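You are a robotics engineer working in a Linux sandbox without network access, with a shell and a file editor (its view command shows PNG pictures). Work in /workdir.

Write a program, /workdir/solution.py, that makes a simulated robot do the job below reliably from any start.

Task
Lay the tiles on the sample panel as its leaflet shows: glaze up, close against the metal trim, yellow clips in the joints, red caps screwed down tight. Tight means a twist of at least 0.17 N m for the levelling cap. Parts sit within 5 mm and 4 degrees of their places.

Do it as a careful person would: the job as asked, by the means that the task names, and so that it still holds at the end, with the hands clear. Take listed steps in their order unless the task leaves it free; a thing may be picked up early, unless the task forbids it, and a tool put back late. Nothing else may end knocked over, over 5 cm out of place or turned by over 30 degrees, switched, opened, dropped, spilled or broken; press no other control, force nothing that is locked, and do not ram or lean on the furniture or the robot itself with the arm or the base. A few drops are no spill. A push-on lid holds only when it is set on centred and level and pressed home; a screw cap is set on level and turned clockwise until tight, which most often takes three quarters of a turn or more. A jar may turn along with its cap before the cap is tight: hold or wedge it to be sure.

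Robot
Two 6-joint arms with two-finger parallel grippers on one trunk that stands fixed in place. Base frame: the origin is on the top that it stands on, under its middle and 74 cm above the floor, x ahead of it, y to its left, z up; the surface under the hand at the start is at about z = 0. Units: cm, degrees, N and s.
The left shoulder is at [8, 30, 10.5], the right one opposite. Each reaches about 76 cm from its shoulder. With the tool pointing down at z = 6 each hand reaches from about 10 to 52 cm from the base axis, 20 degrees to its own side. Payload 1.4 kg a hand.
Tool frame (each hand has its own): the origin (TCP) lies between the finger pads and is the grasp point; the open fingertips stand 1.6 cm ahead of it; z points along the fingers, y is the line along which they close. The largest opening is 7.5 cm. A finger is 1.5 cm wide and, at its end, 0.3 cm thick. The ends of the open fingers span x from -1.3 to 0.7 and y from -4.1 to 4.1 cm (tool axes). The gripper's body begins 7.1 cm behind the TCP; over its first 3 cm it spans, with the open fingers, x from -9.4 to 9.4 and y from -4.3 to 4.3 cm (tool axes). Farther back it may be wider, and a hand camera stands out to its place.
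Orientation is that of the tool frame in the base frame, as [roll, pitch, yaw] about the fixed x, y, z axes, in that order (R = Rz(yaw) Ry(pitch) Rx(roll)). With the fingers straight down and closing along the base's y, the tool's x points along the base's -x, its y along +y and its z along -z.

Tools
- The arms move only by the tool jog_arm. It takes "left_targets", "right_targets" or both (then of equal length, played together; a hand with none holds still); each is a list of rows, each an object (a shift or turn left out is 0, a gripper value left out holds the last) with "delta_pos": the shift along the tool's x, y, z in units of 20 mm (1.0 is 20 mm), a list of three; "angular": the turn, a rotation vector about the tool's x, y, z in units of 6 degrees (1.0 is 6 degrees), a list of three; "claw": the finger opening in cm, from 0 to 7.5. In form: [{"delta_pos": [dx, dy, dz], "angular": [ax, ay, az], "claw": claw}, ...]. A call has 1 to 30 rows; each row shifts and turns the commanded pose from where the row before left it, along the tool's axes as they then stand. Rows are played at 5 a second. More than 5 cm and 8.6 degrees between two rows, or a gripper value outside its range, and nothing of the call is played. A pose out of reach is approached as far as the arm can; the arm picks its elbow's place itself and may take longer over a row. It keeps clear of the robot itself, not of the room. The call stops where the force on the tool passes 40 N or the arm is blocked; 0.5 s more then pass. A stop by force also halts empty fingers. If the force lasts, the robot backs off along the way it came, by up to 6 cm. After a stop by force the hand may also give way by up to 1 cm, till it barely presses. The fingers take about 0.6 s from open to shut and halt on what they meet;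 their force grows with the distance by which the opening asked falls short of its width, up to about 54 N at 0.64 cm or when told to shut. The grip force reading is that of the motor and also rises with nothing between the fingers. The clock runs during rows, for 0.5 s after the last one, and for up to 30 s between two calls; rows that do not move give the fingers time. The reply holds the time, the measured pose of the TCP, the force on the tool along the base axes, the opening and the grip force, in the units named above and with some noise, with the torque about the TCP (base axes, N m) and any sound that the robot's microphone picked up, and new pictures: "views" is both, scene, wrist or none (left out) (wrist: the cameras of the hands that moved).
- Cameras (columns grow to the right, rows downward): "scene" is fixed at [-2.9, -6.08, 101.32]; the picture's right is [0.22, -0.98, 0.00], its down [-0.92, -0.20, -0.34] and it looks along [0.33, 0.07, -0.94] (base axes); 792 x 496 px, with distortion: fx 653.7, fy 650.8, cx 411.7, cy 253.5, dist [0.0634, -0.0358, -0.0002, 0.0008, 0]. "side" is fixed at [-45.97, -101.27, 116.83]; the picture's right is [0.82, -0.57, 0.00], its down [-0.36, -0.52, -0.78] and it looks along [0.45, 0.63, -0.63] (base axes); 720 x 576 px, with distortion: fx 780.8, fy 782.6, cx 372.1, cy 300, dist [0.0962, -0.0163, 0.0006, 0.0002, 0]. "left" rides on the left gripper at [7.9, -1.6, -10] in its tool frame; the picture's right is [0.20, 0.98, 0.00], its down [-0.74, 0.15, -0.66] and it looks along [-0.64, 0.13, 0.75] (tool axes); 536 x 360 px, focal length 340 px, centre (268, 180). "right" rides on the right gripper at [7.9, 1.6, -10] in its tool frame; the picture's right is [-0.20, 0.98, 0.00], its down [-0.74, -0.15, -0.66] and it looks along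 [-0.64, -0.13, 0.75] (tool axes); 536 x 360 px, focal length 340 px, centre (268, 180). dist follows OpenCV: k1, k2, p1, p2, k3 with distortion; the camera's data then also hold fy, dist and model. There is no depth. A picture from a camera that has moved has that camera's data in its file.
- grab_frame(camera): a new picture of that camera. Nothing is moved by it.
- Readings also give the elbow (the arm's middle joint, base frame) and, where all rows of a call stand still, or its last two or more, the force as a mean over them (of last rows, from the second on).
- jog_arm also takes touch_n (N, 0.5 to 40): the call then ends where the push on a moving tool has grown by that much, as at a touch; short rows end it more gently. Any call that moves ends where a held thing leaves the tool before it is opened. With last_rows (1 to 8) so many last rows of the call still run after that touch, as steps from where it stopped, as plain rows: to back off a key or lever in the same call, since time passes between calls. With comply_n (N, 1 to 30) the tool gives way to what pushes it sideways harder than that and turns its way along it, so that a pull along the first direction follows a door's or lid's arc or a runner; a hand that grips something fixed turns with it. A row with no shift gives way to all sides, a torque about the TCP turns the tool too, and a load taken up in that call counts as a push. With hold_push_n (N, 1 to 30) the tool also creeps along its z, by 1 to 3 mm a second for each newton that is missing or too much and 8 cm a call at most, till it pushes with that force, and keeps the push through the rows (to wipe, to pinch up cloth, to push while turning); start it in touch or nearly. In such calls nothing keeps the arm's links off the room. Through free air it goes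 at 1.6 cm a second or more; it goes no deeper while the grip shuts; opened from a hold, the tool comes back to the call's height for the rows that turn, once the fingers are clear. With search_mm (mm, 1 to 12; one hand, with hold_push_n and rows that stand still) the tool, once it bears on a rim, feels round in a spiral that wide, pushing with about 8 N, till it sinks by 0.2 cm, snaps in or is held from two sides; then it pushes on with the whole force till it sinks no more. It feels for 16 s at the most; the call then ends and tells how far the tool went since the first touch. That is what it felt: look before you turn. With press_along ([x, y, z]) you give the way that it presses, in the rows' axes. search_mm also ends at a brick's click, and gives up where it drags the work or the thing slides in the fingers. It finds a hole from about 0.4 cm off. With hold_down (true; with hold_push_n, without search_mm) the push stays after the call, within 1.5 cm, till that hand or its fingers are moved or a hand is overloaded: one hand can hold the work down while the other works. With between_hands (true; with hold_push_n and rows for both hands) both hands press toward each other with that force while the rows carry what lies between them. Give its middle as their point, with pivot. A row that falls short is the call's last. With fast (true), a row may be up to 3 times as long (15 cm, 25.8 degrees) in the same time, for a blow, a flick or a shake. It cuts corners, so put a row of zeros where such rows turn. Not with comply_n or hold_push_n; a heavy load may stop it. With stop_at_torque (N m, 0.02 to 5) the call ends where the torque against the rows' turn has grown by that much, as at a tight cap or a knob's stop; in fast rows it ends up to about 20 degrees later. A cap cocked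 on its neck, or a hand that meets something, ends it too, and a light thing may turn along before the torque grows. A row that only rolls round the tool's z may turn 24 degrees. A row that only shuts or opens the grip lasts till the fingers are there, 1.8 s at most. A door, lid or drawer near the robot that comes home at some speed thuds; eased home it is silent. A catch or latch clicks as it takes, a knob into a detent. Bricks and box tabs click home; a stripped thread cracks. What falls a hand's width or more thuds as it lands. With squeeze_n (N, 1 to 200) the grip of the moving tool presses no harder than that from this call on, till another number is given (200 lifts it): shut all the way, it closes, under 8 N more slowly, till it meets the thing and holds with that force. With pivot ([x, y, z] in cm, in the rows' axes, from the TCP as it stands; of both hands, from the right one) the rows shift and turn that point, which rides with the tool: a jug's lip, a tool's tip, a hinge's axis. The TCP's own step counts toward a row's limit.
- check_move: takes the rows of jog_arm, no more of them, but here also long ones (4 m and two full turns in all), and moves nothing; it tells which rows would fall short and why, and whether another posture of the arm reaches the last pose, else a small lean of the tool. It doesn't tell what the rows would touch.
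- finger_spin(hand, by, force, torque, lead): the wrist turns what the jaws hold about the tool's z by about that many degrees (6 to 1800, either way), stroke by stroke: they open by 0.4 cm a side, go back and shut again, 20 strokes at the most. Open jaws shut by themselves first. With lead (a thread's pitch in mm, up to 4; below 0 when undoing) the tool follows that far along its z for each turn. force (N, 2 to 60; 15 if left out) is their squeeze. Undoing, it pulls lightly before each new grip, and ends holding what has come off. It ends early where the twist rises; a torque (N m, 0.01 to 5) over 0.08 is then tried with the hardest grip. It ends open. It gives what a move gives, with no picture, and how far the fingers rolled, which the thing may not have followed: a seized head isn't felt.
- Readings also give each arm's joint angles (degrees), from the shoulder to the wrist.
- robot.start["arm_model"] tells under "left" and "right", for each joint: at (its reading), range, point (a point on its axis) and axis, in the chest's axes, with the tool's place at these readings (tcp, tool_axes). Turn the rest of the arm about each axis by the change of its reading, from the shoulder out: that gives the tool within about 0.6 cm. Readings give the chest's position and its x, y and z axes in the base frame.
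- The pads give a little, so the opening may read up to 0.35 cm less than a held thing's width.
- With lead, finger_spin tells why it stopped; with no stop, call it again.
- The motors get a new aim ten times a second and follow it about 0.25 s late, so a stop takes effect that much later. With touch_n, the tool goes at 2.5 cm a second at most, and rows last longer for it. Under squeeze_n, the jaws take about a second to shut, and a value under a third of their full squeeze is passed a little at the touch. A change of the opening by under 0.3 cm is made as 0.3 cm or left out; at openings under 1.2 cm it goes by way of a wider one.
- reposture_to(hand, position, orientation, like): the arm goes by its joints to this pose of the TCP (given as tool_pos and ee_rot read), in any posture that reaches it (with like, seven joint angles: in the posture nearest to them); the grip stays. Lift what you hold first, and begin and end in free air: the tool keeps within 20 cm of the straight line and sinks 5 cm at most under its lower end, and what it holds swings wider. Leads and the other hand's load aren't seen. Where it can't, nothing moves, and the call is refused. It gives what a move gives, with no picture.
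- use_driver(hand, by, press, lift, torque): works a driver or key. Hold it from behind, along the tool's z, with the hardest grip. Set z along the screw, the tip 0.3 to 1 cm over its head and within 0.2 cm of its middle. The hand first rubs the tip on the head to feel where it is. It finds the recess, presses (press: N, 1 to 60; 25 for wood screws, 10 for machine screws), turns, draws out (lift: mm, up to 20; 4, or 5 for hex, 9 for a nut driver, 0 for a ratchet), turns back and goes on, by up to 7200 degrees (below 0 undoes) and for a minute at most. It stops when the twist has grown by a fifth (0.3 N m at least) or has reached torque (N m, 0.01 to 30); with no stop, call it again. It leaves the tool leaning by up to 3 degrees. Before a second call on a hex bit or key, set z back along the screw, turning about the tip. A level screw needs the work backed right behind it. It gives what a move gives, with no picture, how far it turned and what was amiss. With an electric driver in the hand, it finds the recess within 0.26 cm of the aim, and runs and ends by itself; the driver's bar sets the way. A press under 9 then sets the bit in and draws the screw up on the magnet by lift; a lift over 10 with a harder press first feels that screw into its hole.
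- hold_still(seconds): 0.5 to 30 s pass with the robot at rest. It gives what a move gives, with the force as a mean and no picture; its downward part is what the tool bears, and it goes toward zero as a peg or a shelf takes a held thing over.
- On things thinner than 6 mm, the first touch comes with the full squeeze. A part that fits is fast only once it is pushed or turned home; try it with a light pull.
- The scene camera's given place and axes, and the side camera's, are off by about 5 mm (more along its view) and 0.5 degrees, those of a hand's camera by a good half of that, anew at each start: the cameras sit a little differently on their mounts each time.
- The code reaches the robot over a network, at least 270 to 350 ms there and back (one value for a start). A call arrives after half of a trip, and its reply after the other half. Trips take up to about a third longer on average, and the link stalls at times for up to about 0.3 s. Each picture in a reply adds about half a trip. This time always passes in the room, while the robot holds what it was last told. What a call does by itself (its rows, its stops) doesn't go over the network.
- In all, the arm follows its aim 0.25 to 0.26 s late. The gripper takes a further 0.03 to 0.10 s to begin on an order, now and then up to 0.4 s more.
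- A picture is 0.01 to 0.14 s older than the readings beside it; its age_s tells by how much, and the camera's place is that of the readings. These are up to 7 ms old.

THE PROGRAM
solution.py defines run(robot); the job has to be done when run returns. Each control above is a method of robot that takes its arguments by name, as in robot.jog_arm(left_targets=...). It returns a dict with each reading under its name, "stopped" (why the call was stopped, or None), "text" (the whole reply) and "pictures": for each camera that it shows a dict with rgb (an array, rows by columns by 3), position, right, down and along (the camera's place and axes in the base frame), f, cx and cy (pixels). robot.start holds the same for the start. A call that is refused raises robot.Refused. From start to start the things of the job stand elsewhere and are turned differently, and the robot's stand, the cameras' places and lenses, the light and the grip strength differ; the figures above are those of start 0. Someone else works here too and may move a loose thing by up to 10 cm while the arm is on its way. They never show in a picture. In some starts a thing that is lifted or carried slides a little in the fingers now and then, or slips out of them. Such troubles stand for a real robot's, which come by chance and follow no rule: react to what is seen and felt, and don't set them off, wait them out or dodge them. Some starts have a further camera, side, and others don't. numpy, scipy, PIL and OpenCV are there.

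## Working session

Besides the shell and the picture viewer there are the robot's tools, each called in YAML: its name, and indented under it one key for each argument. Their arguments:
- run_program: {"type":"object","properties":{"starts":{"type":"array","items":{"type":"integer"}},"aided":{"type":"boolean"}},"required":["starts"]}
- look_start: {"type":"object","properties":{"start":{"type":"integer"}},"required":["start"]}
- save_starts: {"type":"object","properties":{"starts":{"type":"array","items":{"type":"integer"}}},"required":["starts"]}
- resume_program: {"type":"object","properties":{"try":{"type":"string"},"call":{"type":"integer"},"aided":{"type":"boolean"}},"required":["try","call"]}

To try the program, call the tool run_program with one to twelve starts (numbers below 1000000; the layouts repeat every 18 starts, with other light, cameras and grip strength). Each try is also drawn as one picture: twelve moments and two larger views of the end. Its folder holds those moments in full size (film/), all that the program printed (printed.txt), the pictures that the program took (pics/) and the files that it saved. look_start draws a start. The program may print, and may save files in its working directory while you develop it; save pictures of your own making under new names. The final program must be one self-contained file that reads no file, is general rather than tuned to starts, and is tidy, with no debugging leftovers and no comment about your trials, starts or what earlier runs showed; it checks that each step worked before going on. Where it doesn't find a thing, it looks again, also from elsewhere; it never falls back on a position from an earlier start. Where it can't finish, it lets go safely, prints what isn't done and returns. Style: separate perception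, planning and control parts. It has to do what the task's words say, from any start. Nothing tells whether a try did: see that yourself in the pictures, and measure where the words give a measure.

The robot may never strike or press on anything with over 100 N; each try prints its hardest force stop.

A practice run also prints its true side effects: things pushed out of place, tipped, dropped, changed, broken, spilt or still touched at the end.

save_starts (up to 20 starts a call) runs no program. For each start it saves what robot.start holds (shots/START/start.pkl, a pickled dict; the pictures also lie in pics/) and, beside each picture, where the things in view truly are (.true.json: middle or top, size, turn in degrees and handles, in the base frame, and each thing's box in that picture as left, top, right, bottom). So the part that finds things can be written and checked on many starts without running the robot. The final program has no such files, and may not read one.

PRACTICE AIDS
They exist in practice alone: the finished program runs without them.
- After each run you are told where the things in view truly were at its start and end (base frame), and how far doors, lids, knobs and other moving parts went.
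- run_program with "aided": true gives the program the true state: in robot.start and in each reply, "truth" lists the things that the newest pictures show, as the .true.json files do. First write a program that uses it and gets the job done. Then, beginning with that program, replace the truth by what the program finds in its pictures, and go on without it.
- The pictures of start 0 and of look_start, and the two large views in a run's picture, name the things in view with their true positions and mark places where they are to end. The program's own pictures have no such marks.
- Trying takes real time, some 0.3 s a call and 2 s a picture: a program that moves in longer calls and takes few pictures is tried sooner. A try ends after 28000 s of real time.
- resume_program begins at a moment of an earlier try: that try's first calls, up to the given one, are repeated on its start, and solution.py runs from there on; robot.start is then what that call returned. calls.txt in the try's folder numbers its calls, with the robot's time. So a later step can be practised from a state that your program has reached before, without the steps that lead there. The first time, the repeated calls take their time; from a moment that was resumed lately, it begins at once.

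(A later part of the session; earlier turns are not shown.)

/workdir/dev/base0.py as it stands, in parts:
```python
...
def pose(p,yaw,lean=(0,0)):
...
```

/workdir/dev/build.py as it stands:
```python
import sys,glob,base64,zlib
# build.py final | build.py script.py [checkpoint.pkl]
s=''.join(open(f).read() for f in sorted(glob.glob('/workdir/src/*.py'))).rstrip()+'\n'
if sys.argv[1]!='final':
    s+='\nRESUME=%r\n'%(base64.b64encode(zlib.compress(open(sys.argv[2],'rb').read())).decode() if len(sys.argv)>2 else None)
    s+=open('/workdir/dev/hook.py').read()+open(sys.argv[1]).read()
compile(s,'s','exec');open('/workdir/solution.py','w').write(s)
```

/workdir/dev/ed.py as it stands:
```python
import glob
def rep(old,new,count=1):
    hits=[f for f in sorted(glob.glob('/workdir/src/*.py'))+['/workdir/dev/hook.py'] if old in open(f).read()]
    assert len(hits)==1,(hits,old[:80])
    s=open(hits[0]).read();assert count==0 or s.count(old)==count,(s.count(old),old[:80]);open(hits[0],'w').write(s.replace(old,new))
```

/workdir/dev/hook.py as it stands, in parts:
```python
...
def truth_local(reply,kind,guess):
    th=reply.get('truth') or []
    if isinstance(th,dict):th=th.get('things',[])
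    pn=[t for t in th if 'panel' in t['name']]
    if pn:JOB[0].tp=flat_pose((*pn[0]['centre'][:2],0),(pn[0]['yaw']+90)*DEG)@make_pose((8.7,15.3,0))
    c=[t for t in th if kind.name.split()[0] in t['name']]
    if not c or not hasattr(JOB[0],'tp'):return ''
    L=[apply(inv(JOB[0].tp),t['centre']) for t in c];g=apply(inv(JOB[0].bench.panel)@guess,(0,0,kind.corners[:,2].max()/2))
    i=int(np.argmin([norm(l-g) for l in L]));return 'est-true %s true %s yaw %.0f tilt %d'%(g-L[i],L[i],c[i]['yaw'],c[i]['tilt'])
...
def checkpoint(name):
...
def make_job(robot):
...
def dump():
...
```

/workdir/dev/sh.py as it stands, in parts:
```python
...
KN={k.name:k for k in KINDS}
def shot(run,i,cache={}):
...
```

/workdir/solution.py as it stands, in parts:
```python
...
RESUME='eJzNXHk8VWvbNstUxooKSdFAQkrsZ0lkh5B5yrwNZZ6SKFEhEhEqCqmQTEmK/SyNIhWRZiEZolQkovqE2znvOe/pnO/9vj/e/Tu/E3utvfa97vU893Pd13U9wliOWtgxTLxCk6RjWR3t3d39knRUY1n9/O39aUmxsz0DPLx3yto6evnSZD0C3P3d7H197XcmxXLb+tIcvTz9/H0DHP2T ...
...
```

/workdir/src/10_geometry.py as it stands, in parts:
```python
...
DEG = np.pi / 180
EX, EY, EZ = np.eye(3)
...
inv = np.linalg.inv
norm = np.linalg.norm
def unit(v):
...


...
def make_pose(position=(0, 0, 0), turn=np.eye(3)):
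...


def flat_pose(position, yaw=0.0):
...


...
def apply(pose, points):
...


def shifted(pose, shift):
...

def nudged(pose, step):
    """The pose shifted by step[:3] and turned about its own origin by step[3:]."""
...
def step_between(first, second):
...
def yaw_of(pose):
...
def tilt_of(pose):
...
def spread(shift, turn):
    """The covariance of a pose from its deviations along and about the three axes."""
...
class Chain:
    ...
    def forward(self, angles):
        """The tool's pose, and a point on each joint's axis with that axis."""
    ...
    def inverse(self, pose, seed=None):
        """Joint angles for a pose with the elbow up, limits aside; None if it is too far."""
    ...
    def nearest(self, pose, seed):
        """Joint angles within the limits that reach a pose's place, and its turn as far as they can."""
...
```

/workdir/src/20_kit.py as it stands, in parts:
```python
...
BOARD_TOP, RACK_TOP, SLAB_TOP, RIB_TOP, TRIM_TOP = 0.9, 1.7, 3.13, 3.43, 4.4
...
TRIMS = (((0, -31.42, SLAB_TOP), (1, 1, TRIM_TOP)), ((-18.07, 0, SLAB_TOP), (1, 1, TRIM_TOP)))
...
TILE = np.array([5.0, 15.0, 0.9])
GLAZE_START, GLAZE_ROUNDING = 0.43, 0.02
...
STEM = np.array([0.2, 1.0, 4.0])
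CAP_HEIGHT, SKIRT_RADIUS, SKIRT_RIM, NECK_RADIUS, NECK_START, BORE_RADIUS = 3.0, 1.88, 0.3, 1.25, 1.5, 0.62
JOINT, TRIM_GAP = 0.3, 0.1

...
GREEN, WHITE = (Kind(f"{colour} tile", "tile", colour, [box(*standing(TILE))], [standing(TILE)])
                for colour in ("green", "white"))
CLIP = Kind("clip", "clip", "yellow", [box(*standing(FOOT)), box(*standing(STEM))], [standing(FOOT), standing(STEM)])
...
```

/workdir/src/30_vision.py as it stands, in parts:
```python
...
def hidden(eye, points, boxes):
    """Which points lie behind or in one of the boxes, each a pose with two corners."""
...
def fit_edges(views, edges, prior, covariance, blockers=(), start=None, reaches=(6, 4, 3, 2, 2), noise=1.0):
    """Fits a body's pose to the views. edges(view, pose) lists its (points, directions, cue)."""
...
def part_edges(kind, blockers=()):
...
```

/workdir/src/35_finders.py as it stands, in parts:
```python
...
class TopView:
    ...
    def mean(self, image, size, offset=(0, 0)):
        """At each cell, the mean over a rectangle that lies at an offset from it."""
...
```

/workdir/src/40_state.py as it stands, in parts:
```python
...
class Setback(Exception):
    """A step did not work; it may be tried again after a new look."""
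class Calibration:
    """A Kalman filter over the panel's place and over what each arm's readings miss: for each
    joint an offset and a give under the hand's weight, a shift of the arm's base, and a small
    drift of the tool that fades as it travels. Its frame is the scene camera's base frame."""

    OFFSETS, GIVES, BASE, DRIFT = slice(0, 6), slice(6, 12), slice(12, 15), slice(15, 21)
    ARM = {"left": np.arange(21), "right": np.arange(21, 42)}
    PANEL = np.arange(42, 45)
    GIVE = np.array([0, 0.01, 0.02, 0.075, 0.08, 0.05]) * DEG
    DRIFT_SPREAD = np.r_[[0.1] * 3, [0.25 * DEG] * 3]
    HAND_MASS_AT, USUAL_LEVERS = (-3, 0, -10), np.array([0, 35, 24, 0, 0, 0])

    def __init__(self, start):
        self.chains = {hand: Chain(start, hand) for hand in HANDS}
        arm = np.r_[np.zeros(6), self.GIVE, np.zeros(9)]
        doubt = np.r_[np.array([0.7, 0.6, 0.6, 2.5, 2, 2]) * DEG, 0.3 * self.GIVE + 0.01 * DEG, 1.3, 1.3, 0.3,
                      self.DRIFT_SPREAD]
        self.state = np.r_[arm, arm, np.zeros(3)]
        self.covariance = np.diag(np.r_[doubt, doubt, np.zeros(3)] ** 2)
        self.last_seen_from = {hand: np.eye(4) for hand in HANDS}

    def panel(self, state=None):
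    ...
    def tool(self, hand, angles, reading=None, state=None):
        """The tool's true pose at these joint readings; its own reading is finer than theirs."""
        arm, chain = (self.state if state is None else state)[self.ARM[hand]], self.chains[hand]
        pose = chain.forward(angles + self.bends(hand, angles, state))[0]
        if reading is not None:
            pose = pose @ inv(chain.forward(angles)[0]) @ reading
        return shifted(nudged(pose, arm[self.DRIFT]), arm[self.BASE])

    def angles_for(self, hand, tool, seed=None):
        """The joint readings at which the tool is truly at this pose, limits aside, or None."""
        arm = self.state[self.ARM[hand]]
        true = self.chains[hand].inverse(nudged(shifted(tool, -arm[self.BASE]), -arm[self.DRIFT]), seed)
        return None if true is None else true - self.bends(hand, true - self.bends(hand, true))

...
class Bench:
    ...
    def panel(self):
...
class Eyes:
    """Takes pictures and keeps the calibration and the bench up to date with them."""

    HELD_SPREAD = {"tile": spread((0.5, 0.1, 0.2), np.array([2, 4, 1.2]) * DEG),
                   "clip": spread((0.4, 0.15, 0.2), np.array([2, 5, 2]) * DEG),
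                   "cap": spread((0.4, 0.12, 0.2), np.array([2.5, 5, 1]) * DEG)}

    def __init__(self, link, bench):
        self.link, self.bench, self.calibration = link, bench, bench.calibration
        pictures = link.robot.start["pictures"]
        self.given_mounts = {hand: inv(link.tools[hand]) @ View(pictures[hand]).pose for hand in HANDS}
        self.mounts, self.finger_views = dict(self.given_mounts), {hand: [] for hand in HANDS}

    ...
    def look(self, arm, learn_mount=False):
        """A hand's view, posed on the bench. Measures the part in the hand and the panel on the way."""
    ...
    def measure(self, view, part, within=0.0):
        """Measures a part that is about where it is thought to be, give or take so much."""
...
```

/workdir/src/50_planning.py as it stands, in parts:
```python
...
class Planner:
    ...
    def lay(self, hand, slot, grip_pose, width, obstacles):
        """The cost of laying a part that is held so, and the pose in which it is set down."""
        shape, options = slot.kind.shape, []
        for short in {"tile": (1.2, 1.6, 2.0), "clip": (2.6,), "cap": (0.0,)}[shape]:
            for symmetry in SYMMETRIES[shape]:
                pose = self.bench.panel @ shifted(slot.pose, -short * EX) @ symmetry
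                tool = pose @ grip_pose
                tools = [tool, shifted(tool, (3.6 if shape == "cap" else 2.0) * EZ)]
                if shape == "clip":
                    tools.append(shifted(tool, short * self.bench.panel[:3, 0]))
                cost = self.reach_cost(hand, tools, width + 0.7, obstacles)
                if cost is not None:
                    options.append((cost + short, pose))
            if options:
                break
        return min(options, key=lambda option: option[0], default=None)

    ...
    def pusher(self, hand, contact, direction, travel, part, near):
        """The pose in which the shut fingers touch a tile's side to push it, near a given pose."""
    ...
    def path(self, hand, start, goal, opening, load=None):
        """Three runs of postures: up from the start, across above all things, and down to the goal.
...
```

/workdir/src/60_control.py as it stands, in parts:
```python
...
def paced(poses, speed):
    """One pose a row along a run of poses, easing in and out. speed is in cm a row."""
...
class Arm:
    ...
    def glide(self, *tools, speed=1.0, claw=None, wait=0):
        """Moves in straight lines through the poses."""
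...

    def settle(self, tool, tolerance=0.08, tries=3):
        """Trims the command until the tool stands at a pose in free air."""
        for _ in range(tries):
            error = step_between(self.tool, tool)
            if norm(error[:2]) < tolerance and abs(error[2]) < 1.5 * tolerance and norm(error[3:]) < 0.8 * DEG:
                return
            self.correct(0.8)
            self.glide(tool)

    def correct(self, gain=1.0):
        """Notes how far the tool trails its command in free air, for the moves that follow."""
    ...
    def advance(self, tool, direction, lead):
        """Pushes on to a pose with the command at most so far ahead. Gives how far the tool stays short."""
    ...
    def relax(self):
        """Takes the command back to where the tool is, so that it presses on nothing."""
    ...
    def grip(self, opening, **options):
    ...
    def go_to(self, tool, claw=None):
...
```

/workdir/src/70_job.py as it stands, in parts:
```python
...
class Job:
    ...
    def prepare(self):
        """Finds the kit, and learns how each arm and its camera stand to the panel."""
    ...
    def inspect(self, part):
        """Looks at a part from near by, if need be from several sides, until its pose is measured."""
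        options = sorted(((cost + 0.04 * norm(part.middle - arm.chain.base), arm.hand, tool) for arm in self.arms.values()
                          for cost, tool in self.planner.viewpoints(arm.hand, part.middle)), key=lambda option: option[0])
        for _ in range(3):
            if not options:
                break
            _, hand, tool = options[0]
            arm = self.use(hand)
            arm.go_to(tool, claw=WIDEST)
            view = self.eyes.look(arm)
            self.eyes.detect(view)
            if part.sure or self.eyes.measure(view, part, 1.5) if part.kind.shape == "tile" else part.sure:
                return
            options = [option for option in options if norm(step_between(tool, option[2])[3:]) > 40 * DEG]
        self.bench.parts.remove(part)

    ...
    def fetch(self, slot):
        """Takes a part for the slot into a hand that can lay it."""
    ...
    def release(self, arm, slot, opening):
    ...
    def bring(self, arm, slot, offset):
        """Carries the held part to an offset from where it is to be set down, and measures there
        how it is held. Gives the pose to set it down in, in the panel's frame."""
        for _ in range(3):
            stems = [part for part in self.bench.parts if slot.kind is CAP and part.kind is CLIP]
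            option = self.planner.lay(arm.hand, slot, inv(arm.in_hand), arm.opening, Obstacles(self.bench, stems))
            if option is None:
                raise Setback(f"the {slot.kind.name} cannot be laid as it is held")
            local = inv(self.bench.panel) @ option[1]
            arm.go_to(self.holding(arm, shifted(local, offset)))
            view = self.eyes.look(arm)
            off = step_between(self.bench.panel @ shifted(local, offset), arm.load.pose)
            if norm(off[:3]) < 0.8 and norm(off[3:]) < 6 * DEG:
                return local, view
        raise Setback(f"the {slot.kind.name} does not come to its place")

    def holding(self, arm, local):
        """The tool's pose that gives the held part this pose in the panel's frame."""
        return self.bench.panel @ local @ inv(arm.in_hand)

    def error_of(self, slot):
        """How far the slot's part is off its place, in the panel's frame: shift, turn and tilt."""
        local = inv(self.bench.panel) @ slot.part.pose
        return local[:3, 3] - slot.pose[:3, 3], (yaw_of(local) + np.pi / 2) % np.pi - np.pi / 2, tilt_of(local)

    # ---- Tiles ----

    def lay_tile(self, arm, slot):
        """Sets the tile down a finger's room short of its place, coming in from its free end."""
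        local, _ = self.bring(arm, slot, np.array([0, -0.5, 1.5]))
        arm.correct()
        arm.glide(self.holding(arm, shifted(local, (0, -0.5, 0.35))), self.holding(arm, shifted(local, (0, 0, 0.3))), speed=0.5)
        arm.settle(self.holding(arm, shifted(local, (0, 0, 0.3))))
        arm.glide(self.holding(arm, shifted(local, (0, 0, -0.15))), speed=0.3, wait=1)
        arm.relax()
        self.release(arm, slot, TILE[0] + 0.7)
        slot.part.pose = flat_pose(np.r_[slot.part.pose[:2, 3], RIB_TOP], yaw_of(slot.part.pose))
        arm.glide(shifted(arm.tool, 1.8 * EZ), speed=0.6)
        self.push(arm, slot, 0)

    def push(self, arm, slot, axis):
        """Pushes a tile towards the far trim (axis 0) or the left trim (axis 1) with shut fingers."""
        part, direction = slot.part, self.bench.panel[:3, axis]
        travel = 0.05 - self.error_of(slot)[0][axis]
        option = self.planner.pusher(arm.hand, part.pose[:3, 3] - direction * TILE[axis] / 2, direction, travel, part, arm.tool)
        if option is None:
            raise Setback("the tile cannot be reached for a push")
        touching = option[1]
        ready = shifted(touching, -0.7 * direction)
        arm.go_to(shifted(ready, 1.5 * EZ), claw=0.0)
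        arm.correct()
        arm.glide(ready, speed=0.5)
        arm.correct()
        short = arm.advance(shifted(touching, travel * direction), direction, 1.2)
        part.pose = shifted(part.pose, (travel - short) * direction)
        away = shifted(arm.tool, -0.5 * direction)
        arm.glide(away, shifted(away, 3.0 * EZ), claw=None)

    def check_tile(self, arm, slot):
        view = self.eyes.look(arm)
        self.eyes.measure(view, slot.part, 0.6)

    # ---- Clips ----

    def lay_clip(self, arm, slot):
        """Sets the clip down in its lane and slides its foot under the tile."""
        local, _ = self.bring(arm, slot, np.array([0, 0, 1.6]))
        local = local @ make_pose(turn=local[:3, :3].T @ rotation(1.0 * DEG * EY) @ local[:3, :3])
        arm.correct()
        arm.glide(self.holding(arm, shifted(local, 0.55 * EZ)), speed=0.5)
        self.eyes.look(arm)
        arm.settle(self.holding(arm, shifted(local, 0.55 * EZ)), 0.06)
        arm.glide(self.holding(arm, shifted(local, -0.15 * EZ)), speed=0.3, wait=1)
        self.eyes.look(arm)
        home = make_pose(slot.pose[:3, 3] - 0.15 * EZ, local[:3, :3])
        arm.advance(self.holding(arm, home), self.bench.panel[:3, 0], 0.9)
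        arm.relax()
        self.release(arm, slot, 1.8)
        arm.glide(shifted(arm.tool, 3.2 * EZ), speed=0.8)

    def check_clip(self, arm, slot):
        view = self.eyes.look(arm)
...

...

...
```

View /workdir/dev/m.png

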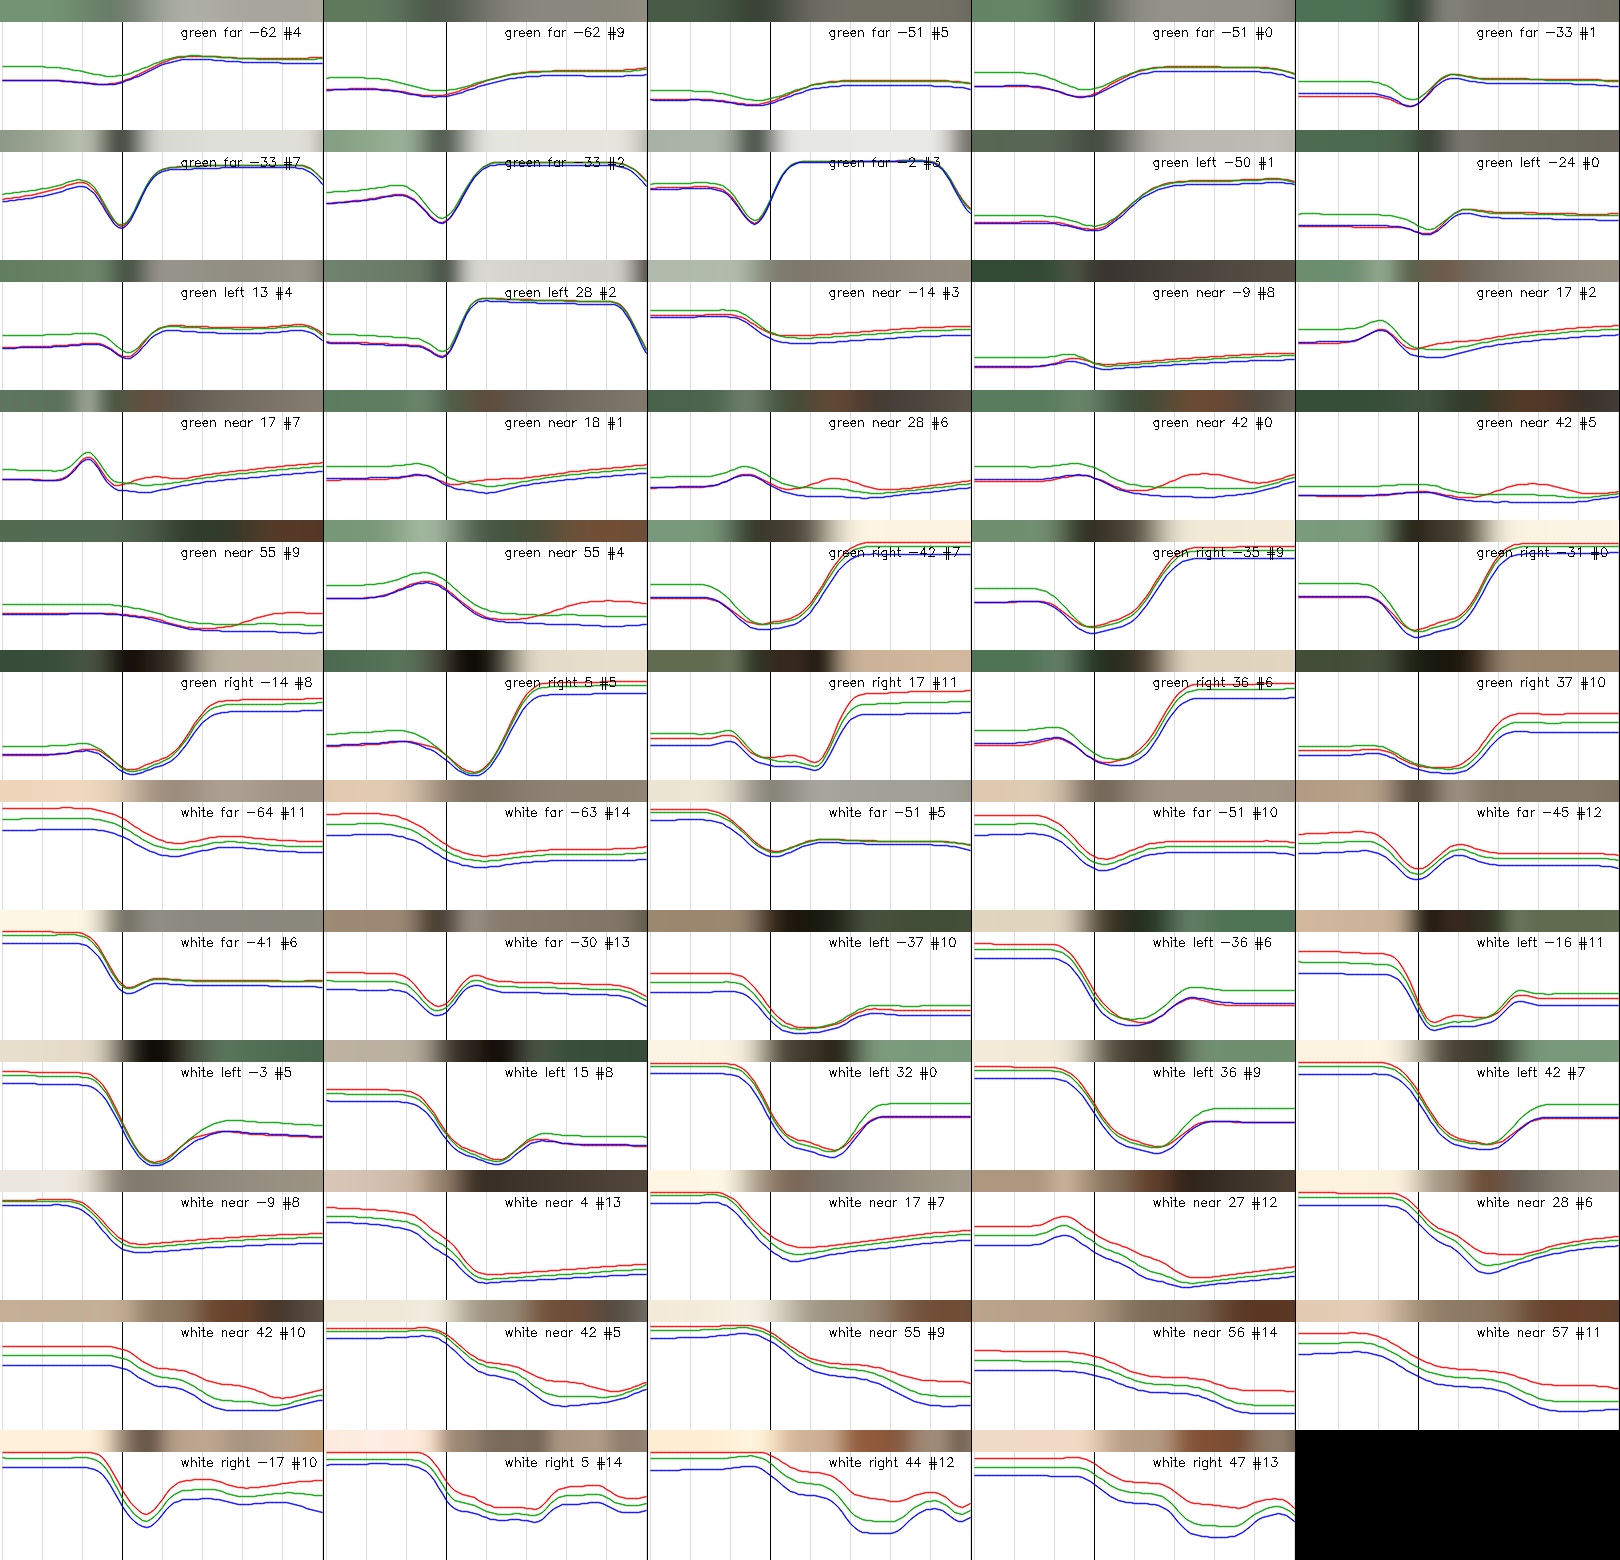

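```bash
cd /workdir && python - <<'E'
import sys;sys.path.insert(0,'/workdir/dev')
from ed import rep
rep("GLAZE_START, GLAZE_ROUNDING = 0.43, 0.02","GLAZE_START, GLAZE_ROUNDING = 0.58, 0.06")
rep('''    if cue == "bright":
        change = np.diff(colours.mean(2), axis=1)
        change = change[:, 1:] + change[:, :-1]
''','''    if cue in EDGE_MIXES:
        change = (colours[:, 2:] - colours[:, :-2]) @ EDGE_MIXES[cue]
''')
rep('''def find_edges(view, points''','''EDGE_MIXES = {"bright": (1, 1, 1), "green": (-1, 1, 0), "white": (0, 0, 1)}


def find_edges(view, points''')
rep('''        facing = (apply(inv(pose), eye) - first) @ outward > 0
        open_side = ~hidden(eye, apply(pose, seam - 0.15 * EZ), blockers) & facing
''','''        facing = unit(apply(inv(pose), eye) - top) @ outward > (0.1 if colour == "green" else 0.45)
        open_side = ~hidden(eye, apply(pose, seam - 0.2 * EZ), blockers) & facing
''')
E
cat > dev/t_tile.py <<'E'
exec(open('/workdir/dev/sh.py').read().split("if __name__")[0])
def truths(s,name):
    th=s['reply']['truth'];th=th if isinstance(th,list) else th['things']
    pn=[t for t in th if 'panel' in t['name']]
    if not pn:return []
    tp=flat_pose((*pn[0]['centre'][:2],0),(pn[0]['yaw']+90)*DEG)@make_pose((8.6,15.3,0))
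    return [(apply(inv(tp),t['centre']),t) for t in th if name.split()[0] in t['name']]
def refit(s,v):
    P=s['panel'];bl=[(P,*t) for t in TRIMS]
    for n,p,sure,laid,held in s['after']:
        if held:p=s['tool']@s['in_hand']
        if laid or held:bl+=[(p,lo-.1,hi+.1) for lo,hi in KN[n].boxes]
    f=fit_edges([v],panel_edges,P,spread(.15,.3*DEG),bl);v.pose=P@inv(f.pose)@v.pose;return P,f
if __name__=='__main__' and 't_tile' in sys.argv[0]:
  E=[]
  for i in range(15):
    s,v=shot('runs/011_start0',i);P,f=refit(s,v)
    tiles=[(P@make_pose((-2.5,y,RIB_TOP)),k) for y,k in((-7.6,GREEN),(-22.9,WHITE))]
    for p,k in tiles:
        bl=[(P,*t) for t in TRIMS]+[(q,*kk.boxes[0]) for q,kk in tiles if kk is not k]
        g=fit_edges([v],part_edges(k,bl),p,spread((.5,.5,.03),np.array([.1,.1,5])*DEG),bl,reaches=(7,5,3,2,2))
        if g.looked>30:e=step_between(inv(P)@p,inv(P)@g.pose);print(i,k.colour,'%d/%d'%(g.agreed,g.looked),e[:3],'%.1f'%(e[5]/DEG),'sd',np.sqrt(np.diag(g.covariance))[:2]);E.append(e)
  print(np.mean(E,0),np.std(E,0))
  for r in('007','008','010'):
    run='runs/%s_start0'%r;S=pickle.load(open(run+'/shots.pkl','rb'))
    for i,s in enumerate(S):
        if s['load'] and 'tile' in s['load']:
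            s,v=shot(run,i);P,f=refit(s,v);k=KN[s['load']];p=v.pose@inv(s['mount'])@s['in_hand']
            g=fit_edges([v],part_edges(k),p,spread((.5,.5,.3),np.array([3,3,3])*DEG),reaches=(7,5,3,2,2));c=apply(inv(P)@g.pose,.45*EZ)
            t=min(truths(s,k.name),key=lambda t:norm(t[0]-c));print(r,i,k.colour,'%d/%d'%(g.agreed,g.looked),c-t[0],'tilt %.1f'%(tilt_of(g.pose)/DEG),t[1]['tilt'],'sd',np.sqrt(np.diag(g.covariance))[:3],'in hand',(inv(v.pose@inv(s['mount']))@g.pose)[:3,3])
E
python dev/t_tile.py
```

```text
0 green 109/112 [-0.07  0.06  0.01] 0.0 sd [0.02 0.01]
0 white 40/40 [-0.09  0.04  0.01] 0.3 sd [0.06 0.03]
1 green 86/86 [0.04 0.06 0.  ] 0.1 sd [0.01 0.04]
2 green 83/84 [ 0.12  0.08 -0.  ] 0.5 sd [0.01 0.02]
2 white 84/86 [0.08 0.18 0.  ] 0.2 sd [0.02 0.06]
3 green 77/97 [0.04 0.07 0.01] -0.2 sd [0.01 0.02]
3 white 40/40 [ 0.01  0.11 -0.  ] -0.1 sd [0.02 0.05]
4 green 102/108 [-0.16  0.08  0.03] 0.2 sd [0.04 0.02]
4 white 86/87 [-0.16  0.13  0.02] 0.4 sd [0.05 0.07]
5 green 93/109 [-0.11  0.03  0.04] 0.0 sd [0.02 0.02]
5 white 92/92 [-0.15  0.04  0.03] 0.0 sd [0.03 0.02]
6 green 86/93 [-0.02 -0.21  0.02] 0.1 sd [0.02 0.03]
6 white 61/61 [-0.03  0.01  0.02] 0.3 sd [0.03 0.03]
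7 green 37/56 [0.05 0.09 0.01] 0.3 sd [0.03 0.03]
7 white 112/112 [0.07 0.07 0.01] 0.2 sd [0.01 0.03]
8 green 37/48 [ 0.05  0.01 -0.  ] -0.0 sd [0.03 0.03]
8 white 57/57 [ 0.04  0.02 -0.01] 0.2 sd [0.02 0.02]
9 green 69/94 [-0.18  0.08  0.03] 0.2 sd [0.04 0.03]
9 white 100/100 [-0.21  0.07  0.03] 0.0 sd [0.04 0.03]
10 green 45/63 [ 0.02 -0.26  0.01] -1.0 sd [0.04 0.04]
10 white 107/107 [-0.13 -0.01  0.04] 0.1 sd [0.02 0.01]
11 green 24/35 [-0.18  0.08  0.  ] 0.4 sd [0.07 0.02]
11 white 106/113 [-0.19  0.03  0.02] 0.0 sd [0.03 0.01]
12 green 120/120 [ 0.01 -0.18  0.02] 0.0 sd [0.02 0.09]
12 white 74/120 [-0.26 -0.1   0.03] -0.0 sd [0.02 0.03]
13 green 113/120 [-0.01 -0.25  0.05] 0.3 sd [0.02 0.09]
13 white 110/120 [-0.06 -0.13  0.06] 0.3 sd [0.01 0.03]
14 green 51/83 [-0.15 -0.32  0.02] -0.6 sd [0.05 0.07]
14 white 101/110 [-0.24 -0.03  0.04] 0.0 sd [0.04 0.01]
[-0.06 -0.01  0.02  0.   -0.    0.  ] [0.11 0.13 0.02 0.   0.   0.  ]Traceback (most recent call last):
  File "/workdir/dev/t_tile.py", line 28, in <module>
    s,v=shot(run,i);P,f=refit(s,v);k=KN[s['load']];p=v.pose@inv(s['mount'])@s['in_hand']
                        ~~~~~^^^^^
  File "/workdir/dev/t_tile.py", line 10, in refit
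    for n,p,sure,laid,held in s['after']:
                              ~^^^^^^^^^
KeyError: 'after'
```

```bash
cd /workdir && python - <<'E'
import sys;sys.path.insert(0,'/workdir/dev')
from ed import rep
rep("GLAZE_START, GLAZE_ROUNDING = 0.58, 0.06","GLAZE_START, GLAZE_ROUNDING = 0.58, 0.09")
rep("apply(pose, seam - 0.2 * EZ), blockers)","apply(pose, seam + 0.7 * outward), blockers)")
E
sed -i "s/in s\['after'\]:/in s.get('after',s['parts']):/" dev/t_tile.py; python dev/t_tile.py
```

```text
0 green 104/112 [-0.11  0.06  0.04] 0.0 sd [0.02 0.01]
0 white 40/40 [-0.06  0.07  0.01] 0.4 sd [0.06 0.03]
1 green 86/86 [0.05 0.07 0.03] 0.2 sd [0.02 0.04]
2 green 94/97 [0.11 0.11 0.02] 0.5 sd [0.01 0.02]
2 white 106/110 [0.07 0.25 0.03] 0.3 sd [0.02 0.06]
3 green 62/97 [0.02 0.1  0.03] -0.3 sd [0.01 0.02]
3 white 40/40 [-0.02  0.14 -0.  ] -0.0 sd [0.02 0.05]
4 green 80/108 [-0.17  0.11  0.04] 0.1 sd [0.04 0.02]
4 white 88/88 [-0.16  0.17  0.03] 0.4 sd [0.05 0.07]
5 green 84/109 [-0.13  0.01  0.06] 0.0 sd [0.02 0.02]
5 white 87/92 [-0.15  0.07  0.03] 0.1 sd [0.03 0.02]
6 green 86/93 [-0.01 -0.25  0.03] -0.1 sd [0.02 0.03]
6 white 54/61 [-0.    0.04  0.02] 0.7 sd [0.03 0.03]
7 green 36/60 [0.05 0.06 0.01] 0.3 sd [0.03 0.03]
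7 white 120/120 [0.04 0.13 0.05] 0.2 sd [0.01 0.03]
8 green 35/48 [ 0.02 -0.03  0.01] 0.3 sd [0.03 0.03]
8 white 54/57 [0.01 0.06 0.01] -0.2 sd [0.02 0.02]
9 green 57/95 [-0.17  0.05  0.02] 0.2 sd [0.04 0.03]
9 white 100/100 [-0.23  0.1   0.04] -0.0 sd [0.04 0.03]
10 green 44/64 [ 0.04 -0.3   0.01] -1.2 sd [0.04 0.04]
10 white 107/107 [-0.15 -0.03  0.07] 0.1 sd [0.02 0.01]
11 green 23/37 [-0.21 -0.1   0.  ] 0.7 sd [0.08 0.02]
11 white 103/113 [-0.22  0.05  0.04] -0.0 sd [0.03 0.01]
12 green 119/120 [ 0.01 -0.25  0.03] 0.0 sd [0.02 0.09]
12 white 74/120 [-0.29 -0.09  0.03] 0.0 sd [0.02 0.03]
13 green 74/120 [-0.05 -0.25  0.03] 0.4 sd [0.02 0.1 ]
13 white 84/120 [-0.03 -0.13  0.06] 0.1 sd [0.01 0.03]
14 green 45/83 [-0.14 -0.35  0.02] -0.6 sd [0.05 0.08]
14 white 85/109 [-0.25 -0.06  0.05] 0.0 sd [0.04 0.01]
[-0.07 -0.01  0.03  0.   -0.    0.  ] [0.11 0.15 0.02 0.   0.   0.01]
007 7 green 57/57 [ 0.05 -0.03  0.06] tilt 0.2 1 sd [0.03 0.24 0.07] in hand [ 0.18 -0.01  1.37]
007 10 white 63/65 [-0.   -0.42  0.21] tilt 0.7 1 sd [0.01 0.18 0.04] in hand [0.37 0.04 1.43]
008 7 green 57/57 [0.03 0.01 0.11] tilt 0.1 1 sd [0.03 0.24 0.07] in hand [ 0.19 -0.01  1.41]
008 10 white 61/65 [-0.01 -0.33  0.23] tilt 0.6 1 sd [0.01 0.17 0.04] in hand [0.68 0.04 1.34]
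```

```bash
cd /workdir && python - <<'E'
import sys;sys.path.insert(0,'/workdir/dev')
from ed import rep
rep("GLAZE_START, GLAZE_ROUNDING = 0.58, 0.09","GLAZE_START, GLAZE_ROUNDING = 0.58, 0.05")
rep("JOINT, TRIM_GAP = 0.3, 0.1","JOINT, TRIM_GAP = 0.3, 0.03")
# tool-frame offset in the filter
rep('''    joint an offset and a give under the hand's weight, a shift of the arm's base, and a small
    drift of the tool that fades as it travels. Its frame is the scene camera's base frame."""

    OFFSETS, GIVES, BASE, DRIFT = slice(0, 6), slice(6, 12), slice(12, 15), slice(15, 21)
    ARM = {"left": np.arange(21), "right": np.arange(21, 42)}
    PANEL = np.arange(42, 45)
''','''    joint an offset and a give under the hand's weight, a shift of the arm's base, a misfit of the
    hand on the wrist, and a small drift of the tool that fades as it travels. Its frame is the
    scene camera's base frame."""

    OFFSETS, GIVES, BASE, WRIST, DRIFT = slice(0, 6), slice(6, 12), slice(12, 15), slice(15, 21), slice(21, 27)
    ARM = {"left": np.arange(27), "right": np.arange(27, 54)}
    PANEL = np.arange(54, 57)
''')
rep("arm = np.r_[np.zeros(6), self.GIVE, np.zeros(9)]","arm = np.r_[np.zeros(6), self.GIVE, np.zeros(15)]")
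rep('''1.3, 1.3, 0.3,
                      self.DRIFT_SPREAD]''','''1.3, 1.3, 0.3,
                      [0.15] * 3, [0.3 * DEG] * 3, self.DRIFT_SPREAD]''')
rep("return shifted(nudged(pose, arm[self.DRIFT]), arm[self.BASE])","return shifted(nudged(pose @ nudged(np.eye(4), arm[self.WRIST]), arm[self.DRIFT]), arm[self.BASE])")
rep('''        true = self.chains[hand].inverse(nudged(shifted(tool, -arm[self.BASE]), -arm[self.DRIFT]), seed)
''','''        flange = nudged(shifted(tool, -arm[self.BASE]), -arm[self.DRIFT]) @ inv(nudged(np.eye(4), arm[self.WRIST]))
        true = self.chains[hand].inverse(flange, seed)
''')
rep('''"clip": spread((0.4, 0.15, 0.2), np.array([2, 5, 2]) * DEG)''','''"clip": spread((0.3, 0.15, 0.15), np.array([1, 1.5, 1.5]) * DEG)''')
rep('''"tile": spread((0.5, 0.1, 0.2), np.array([2, 4, 1.2]) * DEG)''','''"tile": spread((0.5, 0.1, 0.12), np.array([2, 3, 1.2]) * DEG)''')
# lifting away never fails on a joint limit
rep('''    def settle(self, tool''','''    def rise(self, height, aside=np.zeros(3)):
        """Moves aside and then up, leaning the tool if the wrist cannot keep its turn."""
        start = shifted(self.reading, aside)
        top = self.chain.forward(self.chain.nearest(shifted(start, height * EZ), self.angles))[0]
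        self.run(paced([self.command, nudged(start, self.trim)], 0.6) + paced([nudged(start, self.trim), nudged(top, self.trim)], 1.0))

    def settle(self, tool''')
s=open('/workdir/src/70_job.py').read()
a=s.index("    # ---- Tiles ----")
s=s[:a]+'''    # ---- Tiles ----

    def lay_tile(self, arm, slot):
        """Sets the tile down a finger's room short of its place and pushes it home."""
        local = self.bring(arm, slot, 1.6 * EZ)
        arm.correct()
        arm.glide(self.holding(arm, shifted(local, 0.4 * EZ)), speed=0.5)
        arm.settle(self.holding(arm, shifted(local, 0.4 * EZ)), 0.15, tries=1)
        arm.glide(self.holding(arm, shifted(local, -0.1 * EZ)), speed=0.3, wait=1)
        arm.relax()
        self.release(arm, slot, TILE[0] + 0.7)
        slot.part.pose = flat_pose(np.r_[slot.part.pose[:2, 3], RIB_TOP], yaw_of(slot.part.pose))
        arm.rise(1.8)
        for axis in (0, 1):
            self.push_home(arm, slot, axis)

    def push_home(self, arm, slot, axis):
        """Pushes a tile with shut fingers towards the far trim (axis 0) or the left trim (axis 1),
        until a look across that axis shows it at its place."""
        part, at_trim = slot.part, (slot.row, slot.column)[axis] == 0
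        for tolerance in (0.1, 0.14, 0.2, 0.3):
            hover = self.pushing_pose(arm, slot, axis) @ make_pose(-2.8 * EZ)
            arm.go_to(shifted(hover, -0.6 * self.bench.panel[:3, axis]), claw=0.0)
            if not self.eyes.measure(self.eyes.look(arm), part, 0.6):
                raise Setback(f"the {slot} is not seen on the panel")
            gap = -self.error_of(slot)[0][axis]
            if gap < tolerance:
                return
            direction, touching = self.bench.panel[:3, axis], self.pushing_pose(arm, slot, axis)
            travel = gap + 0.2 * at_trim
            arm.correct()
            arm.glide(shifted(touching, 1.2 * EZ - 0.6 * direction), shifted(touching, -0.6 * direction), speed=0.7)
            arm.correct()
            short = arm.advance(shifted(touching, travel * direction), direction, 1.1)
            part.pose = shifted(part.pose, min(gap, travel - short) * direction)
            arm.rise(2.0, -0.5 * direction)
        raise Setback(f"the {slot} does not come to its place")

    def pushing_pose(self, arm, slot, axis):
        part, direction = slot.part, self.bench.panel[:3, axis]
        contact = part.pose[:3, 3] - direction * TILE[axis] / 2
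        option = self.planner.pusher(arm.hand, contact, direction, max(0, -self.error_of(slot)[0][axis]), part, arm.tool)
        if option is None:
            raise Setback(f"the {slot} cannot be reached for a push")
        return option[1]

    # ---- Clips ----

    def lay_clip(self, arm, slot):
        """Sets the clip down with one side of its foot on the rib beside its lane, so that the other
        side drops into the lane. Takes it again, moves it over until that side meets the opposite rib,
        and lets it fall flat."""
        local = shifted(self.bring(arm, slot, np.array([0, 0.3, 1.6])), (0, 0.3, RIB_TOP - SLAB_TOP + 0.1))
        across = self.bench.panel[:3, 1]
        arm.correct()
        tool = self.holding(arm, local)
        arm.glide(tool, speed=0.4)
        arm.settle(tool, 0.12, tries=1)
        self.release(arm, slot, 0.9)
        self.eyes.look(arm)
        arm.grip(0.0)
        arm.glide(shifted(tool, -0.85 * across), shifted(tool, -0.45 * across), speed=0.25)
        arm.grip(0.9)
        self.eyes.look(arm)
        slot.part.pose = self.bench.panel @ make_pose((local[0, 3], *slot.pose[1:3, 3]))
        self.slide_home(arm, slot, shifted(tool, -0.3 * across - 0.6 * EZ))

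    def slide_home(self, arm, slot, tool):
        """Slides the clip, loose between the fingers, along its lane until its stem meets the tile."""
        direction, gap = self.bench.panel[:3, 0], -self.error_of(slot)[0][0]
        play = (arm.opening - STEM[0]) / 2
        arm.glide(tool, speed=0.4)
        for travel in (gap - 1.0, gap + 0.15):
            if arm.advance(shifted(tool, (travel + play) * direction), direction, 0.5) > 0.3:
                break
        slot.part.pose = shifted(slot.part.pose, ((arm.tool - tool)[:3, 3] @ direction - play) * direction)
        arm.rise(3.2, -play * direction)
        self.eyes.measure(self.eyes.look(arm), slot.part, 0.45)

    # ---- The whole ----

    def fill(self, slot):
        arm = self.fetch(slot)
        if slot.kind.shape == "tile":
            self.lay_tile(arm, slot)
        elif slot.kind is CLIP:
            self.lay_clip(arm, slot)


'''
s=s.replace("                return local, view\n","                return local\n").replace("            view = self.eyes.look(arm)\n            off =","            self.eyes.look(arm)\n            off =")
open('/workdir/src/70_job.py','w').write(s)
rep("pose = self.bench.panel @ shifted(slot.pose, -short * EX) @ symmetry","pose = self.bench.panel @ shifted(slot.pose, (-short, -0.7 * (shape == \"tile\"), 0)) @ symmetry")
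rep("make_pose((8.7,15.3,0))","make_pose((8.6,15.3,0))")
E
cat > dev/x1.py <<'E'
def run(robot):
    job=make_job(robot)
    try:
        if not RESUME:job.prepare();checkpoint('prepared')
        for slot in job.slots[:6]:
            if slot.part is None:job.fill(slot);checkpoint(str(slot))
    except Exception:traceback.print_exc(file=sys.stdout)
    dump()
E
python dev/build.py dev/x1.py; grep -n "def settled" -A12 src/40_state.py | head -5
```

```text
278:    def settled(self, view, kind, fit, blockers):
279-        """The fit with the part flat on the face under it, if that suits the picture as well."""
280-        level = min(self.bench.levels_at(fit.pose[:3, 3]), key=lambda level: abs(level - fit.pose[2, 3]))
281-        if tilt_of(fit.pose) > 9 * DEG or abs(level - fit.pose[2, 3]) > 0.7:
282-            return fit
```

run_program:
  starts: [0]
  aided: true

```text
start 0: the program ran to its end; ended at 426 s after 224 calls; force stops 0; side effects: none; picture: runs/012_start0/film.png
truly, at the start (base frame, cm): tile sample panel middle [38.5, 9.5, 2.7], turned -90.0 degrees; green brick tile middle [46.0, 37.0, 2.2], turned -90.0 degrees; white brick tile middle [46.0, -18.0, 2.2], turned -90.0 degrees; white brick tile middle [37.8, -18.0, 2.2], turned -90.0 degrees; green brick tile middle [37.8, 37.0, 2.2], turned -90.0 degrees; green brick tile middle [29.6, 37.0, 2.2], turned -90.0 degrees; white brick tile middle [29.6, -18.0, 2.2], turned -90.0 degrees; levelling clip middle [19.6, 35.0, 2.9], turned 61.0 degrees; levelling clip middle [23.0, 27.5, 2.9], turned -90.0 degrees; levelling clip middle [24.2, 22.5, 2.9], turned -28.0 degrees; levelling clip middle [17.9, 17.9, 2.5], turned 113.0 degrees; levelling cap middle [18.3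, 5.3, 2.1], turned -112.0 degrees; levelling cap middle [18.7, -2.3, 2.2], turned -138.0 degrees; levelling cap middle [23.0, -8.5, 2.4], turned -90.0 degrees; levelling cap middle [11.9, -15.2, 1.5], turned 164.0 degrees; tile sample kit board middle [34.5, 9.5, 0.9], turned -90.0 degrees
truly, at the end (base frame, cm): tile sample panel middle [38.5, 9.5, 2.7], turned -90.0 degrees; green brick tile middle [39.2, 1.9, 3.9], turned 93.0 degrees; white brick tile middle [44.6, 1.7, 3.9], turned -90.0 degrees; white brick tile middle [37.8, -18.0, 2.2], turned -90.0 degrees; green brick tile middle [37.8, 37.0, 2.2], turned -90.0 degrees; green brick tile middle [44.6, 17.2, 3.9], turned 90.0 degrees; white brick tile middle [39.3, 17.2, 3.9], turned -88.0 degrees; levelling clip middle [41.9, 4.9, 5.1], turned -90.0 degrees; levelling clip middle [23.0, 27.5, 2.9], turned -90.0 degrees; levelling clip middle [41.9, 20.2, 5.1], turned -88.0 degrees; levelling clip middle [17.9, 17.9, 2.5], turned 113.0 degrees; levelling cap middle [18.3, 5.3, 2.1], turned -112.0 degrees; levelling cap middle [18.7, -2.3, 2.2], turned -138.0 degrees; levelling cap middle [23.0, -8.5, 2.4], turned -90.0 degrees; levelling cap middle [11.9, -15.2, 1.5], turned 164.0 degrees; tile sample kit board middle [34.5, 9.5, 0.9], turned -90.0 degrees
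ite tile True 79/79 d [-0.19 -0.14  0.22  0.12 -2.46 -0.05] est-true [-0.22  0.02  0.21] true [-7.8 -7.7  3.9] yaw -88 tilt 0 ERR [-0.17 -0.14  0.23] 1.5 2.7
[188 357]   advance short 0.05 lag [-0.03  0.6  -0.28  0.92 -0.16  0.2 ] F [2.5, -3.0, 1.9]
[191 362] look#39 l panel 199/204  corr [-0.04  0.06 -0.01  0.04  0.05  0.06]
[191 362]   measure white tile True 81/81 d [-0.02 -0.15  0.03 -0.02  0.12  0.04] est-true [-0.24  0.02  0.24] true [-7.8 -7.7  3.9] yaw -88 tilt 0 ERR [-0.19 -0.15  0.26] 1.6 2.5
[191 362] == checkpoint white tile of row 2, left
[193 367] look#40 l
[193 367]   measure green tile True 92/93 d [ 0.08 -0.02 -0.09  0.14 -0.09  0.1 ] est-true [-0.14  0.33 -0.14] true [-1.1 12.2  2.2] yaw -90 tilt 0 
[200 383] look#41 l panel 93/128  corr [ 0.33  0.06 -0.34 -0.15  0.17  0.13] | held 60/60 d [-0.42  0.02  0.2  -1.15  0.25 -0.16] est-true [ 0.2  -0.39 -0.27] true [ -8.9 -23.4   4.8] yaw 91 tilt 1
[202 387] look#42 l panel 89/124  corr [ 0.04 -0.08 -0.02 -0.03  0.16 -0.01] | held 61/61 d [ 0.05  0.   -0.02  0.45  0.09 -0.13] est-true [ 0.15 -0.37 -0.24] true [ -9.2 -23.1   5.3] yaw 90 tilt 1
[204 391]   relax lag [ 0.11 -0.05  0.42 -0.6  -0.97 -0.08] F [1.2, -0.6, -0.5] load at [ -9.19 -23.57   3.37]
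[209 397] look#43 l panel 150/174  corr [-0.01  0.2   0.11  0.25 -0.08 -0.02]
[209 397]   measure green tile True 59/59 d [-0.01 -0.6  -0.13 -0.15  0.99 -0.29] est-true [-0.   -0.97 -0.15] true [ -9.3 -23.1   3.9] yaw 90 tilt 0 ERR [-1.48 -1.24 -0.13] -0.5 1.0
[212 404]   advance short -0.07 lag [ 0.55 -0.1  -0.52  0.   -1.01 -0.17] F [-2.5, 1.5, 0.2]
[215 408] look#44 l panel 157/175  corr [0.14 0.04 0.   0.08 0.09 0.  ]
[215 408]   measure green tile True 44/56 d [-0.04 -0.11  0.12  0.15 -0.92  3.26] est-true [ 0.03 -1.28 -0.03] true [ -7.9 -22.9   3.9] yaw 93 tilt 0 ERR [-0.04 -1.35 -0.01] 2.8 0.1
[217 412] look#45 l panel 79/91  corr [ 0.1   0.05  0.06 -0.3  -0.03 -0.04]
[217 412]   measure green tile True 72/86 d [ 0.12 -0.35  0.03 -0.01 -0.47  0.54] est-true [ 0.14 -1.63  0.  ] true [ -7.9 -22.9   3.9] yaw 93 tilt 0 ERR [ 0.08 -1.7   0.02] 3.3 0.4
[221 420]   advance short 0.36 lag [-0.07  1.34  0.13  2.37  0.12  0.1 ] F [0.9, -3.1, -1.3]
[224 425] look#46 l panel 90/101  corr [-0.01 -0.14 -0.04 -0.09  0.03 -0.08]
[224 425]   measure green tile True 88/88 d [-0.04  0.39 -0.01 -0.08  0.1   0.22] est-true [ 0.1   0.09 -0.  ] true [ -7.9 -22.9   3.9] yaw 93 tilt 0 ERR [0.04 0.02 0.02] 3.5 0.3
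[224 425] == checkpoint green tile of row 2, right
```

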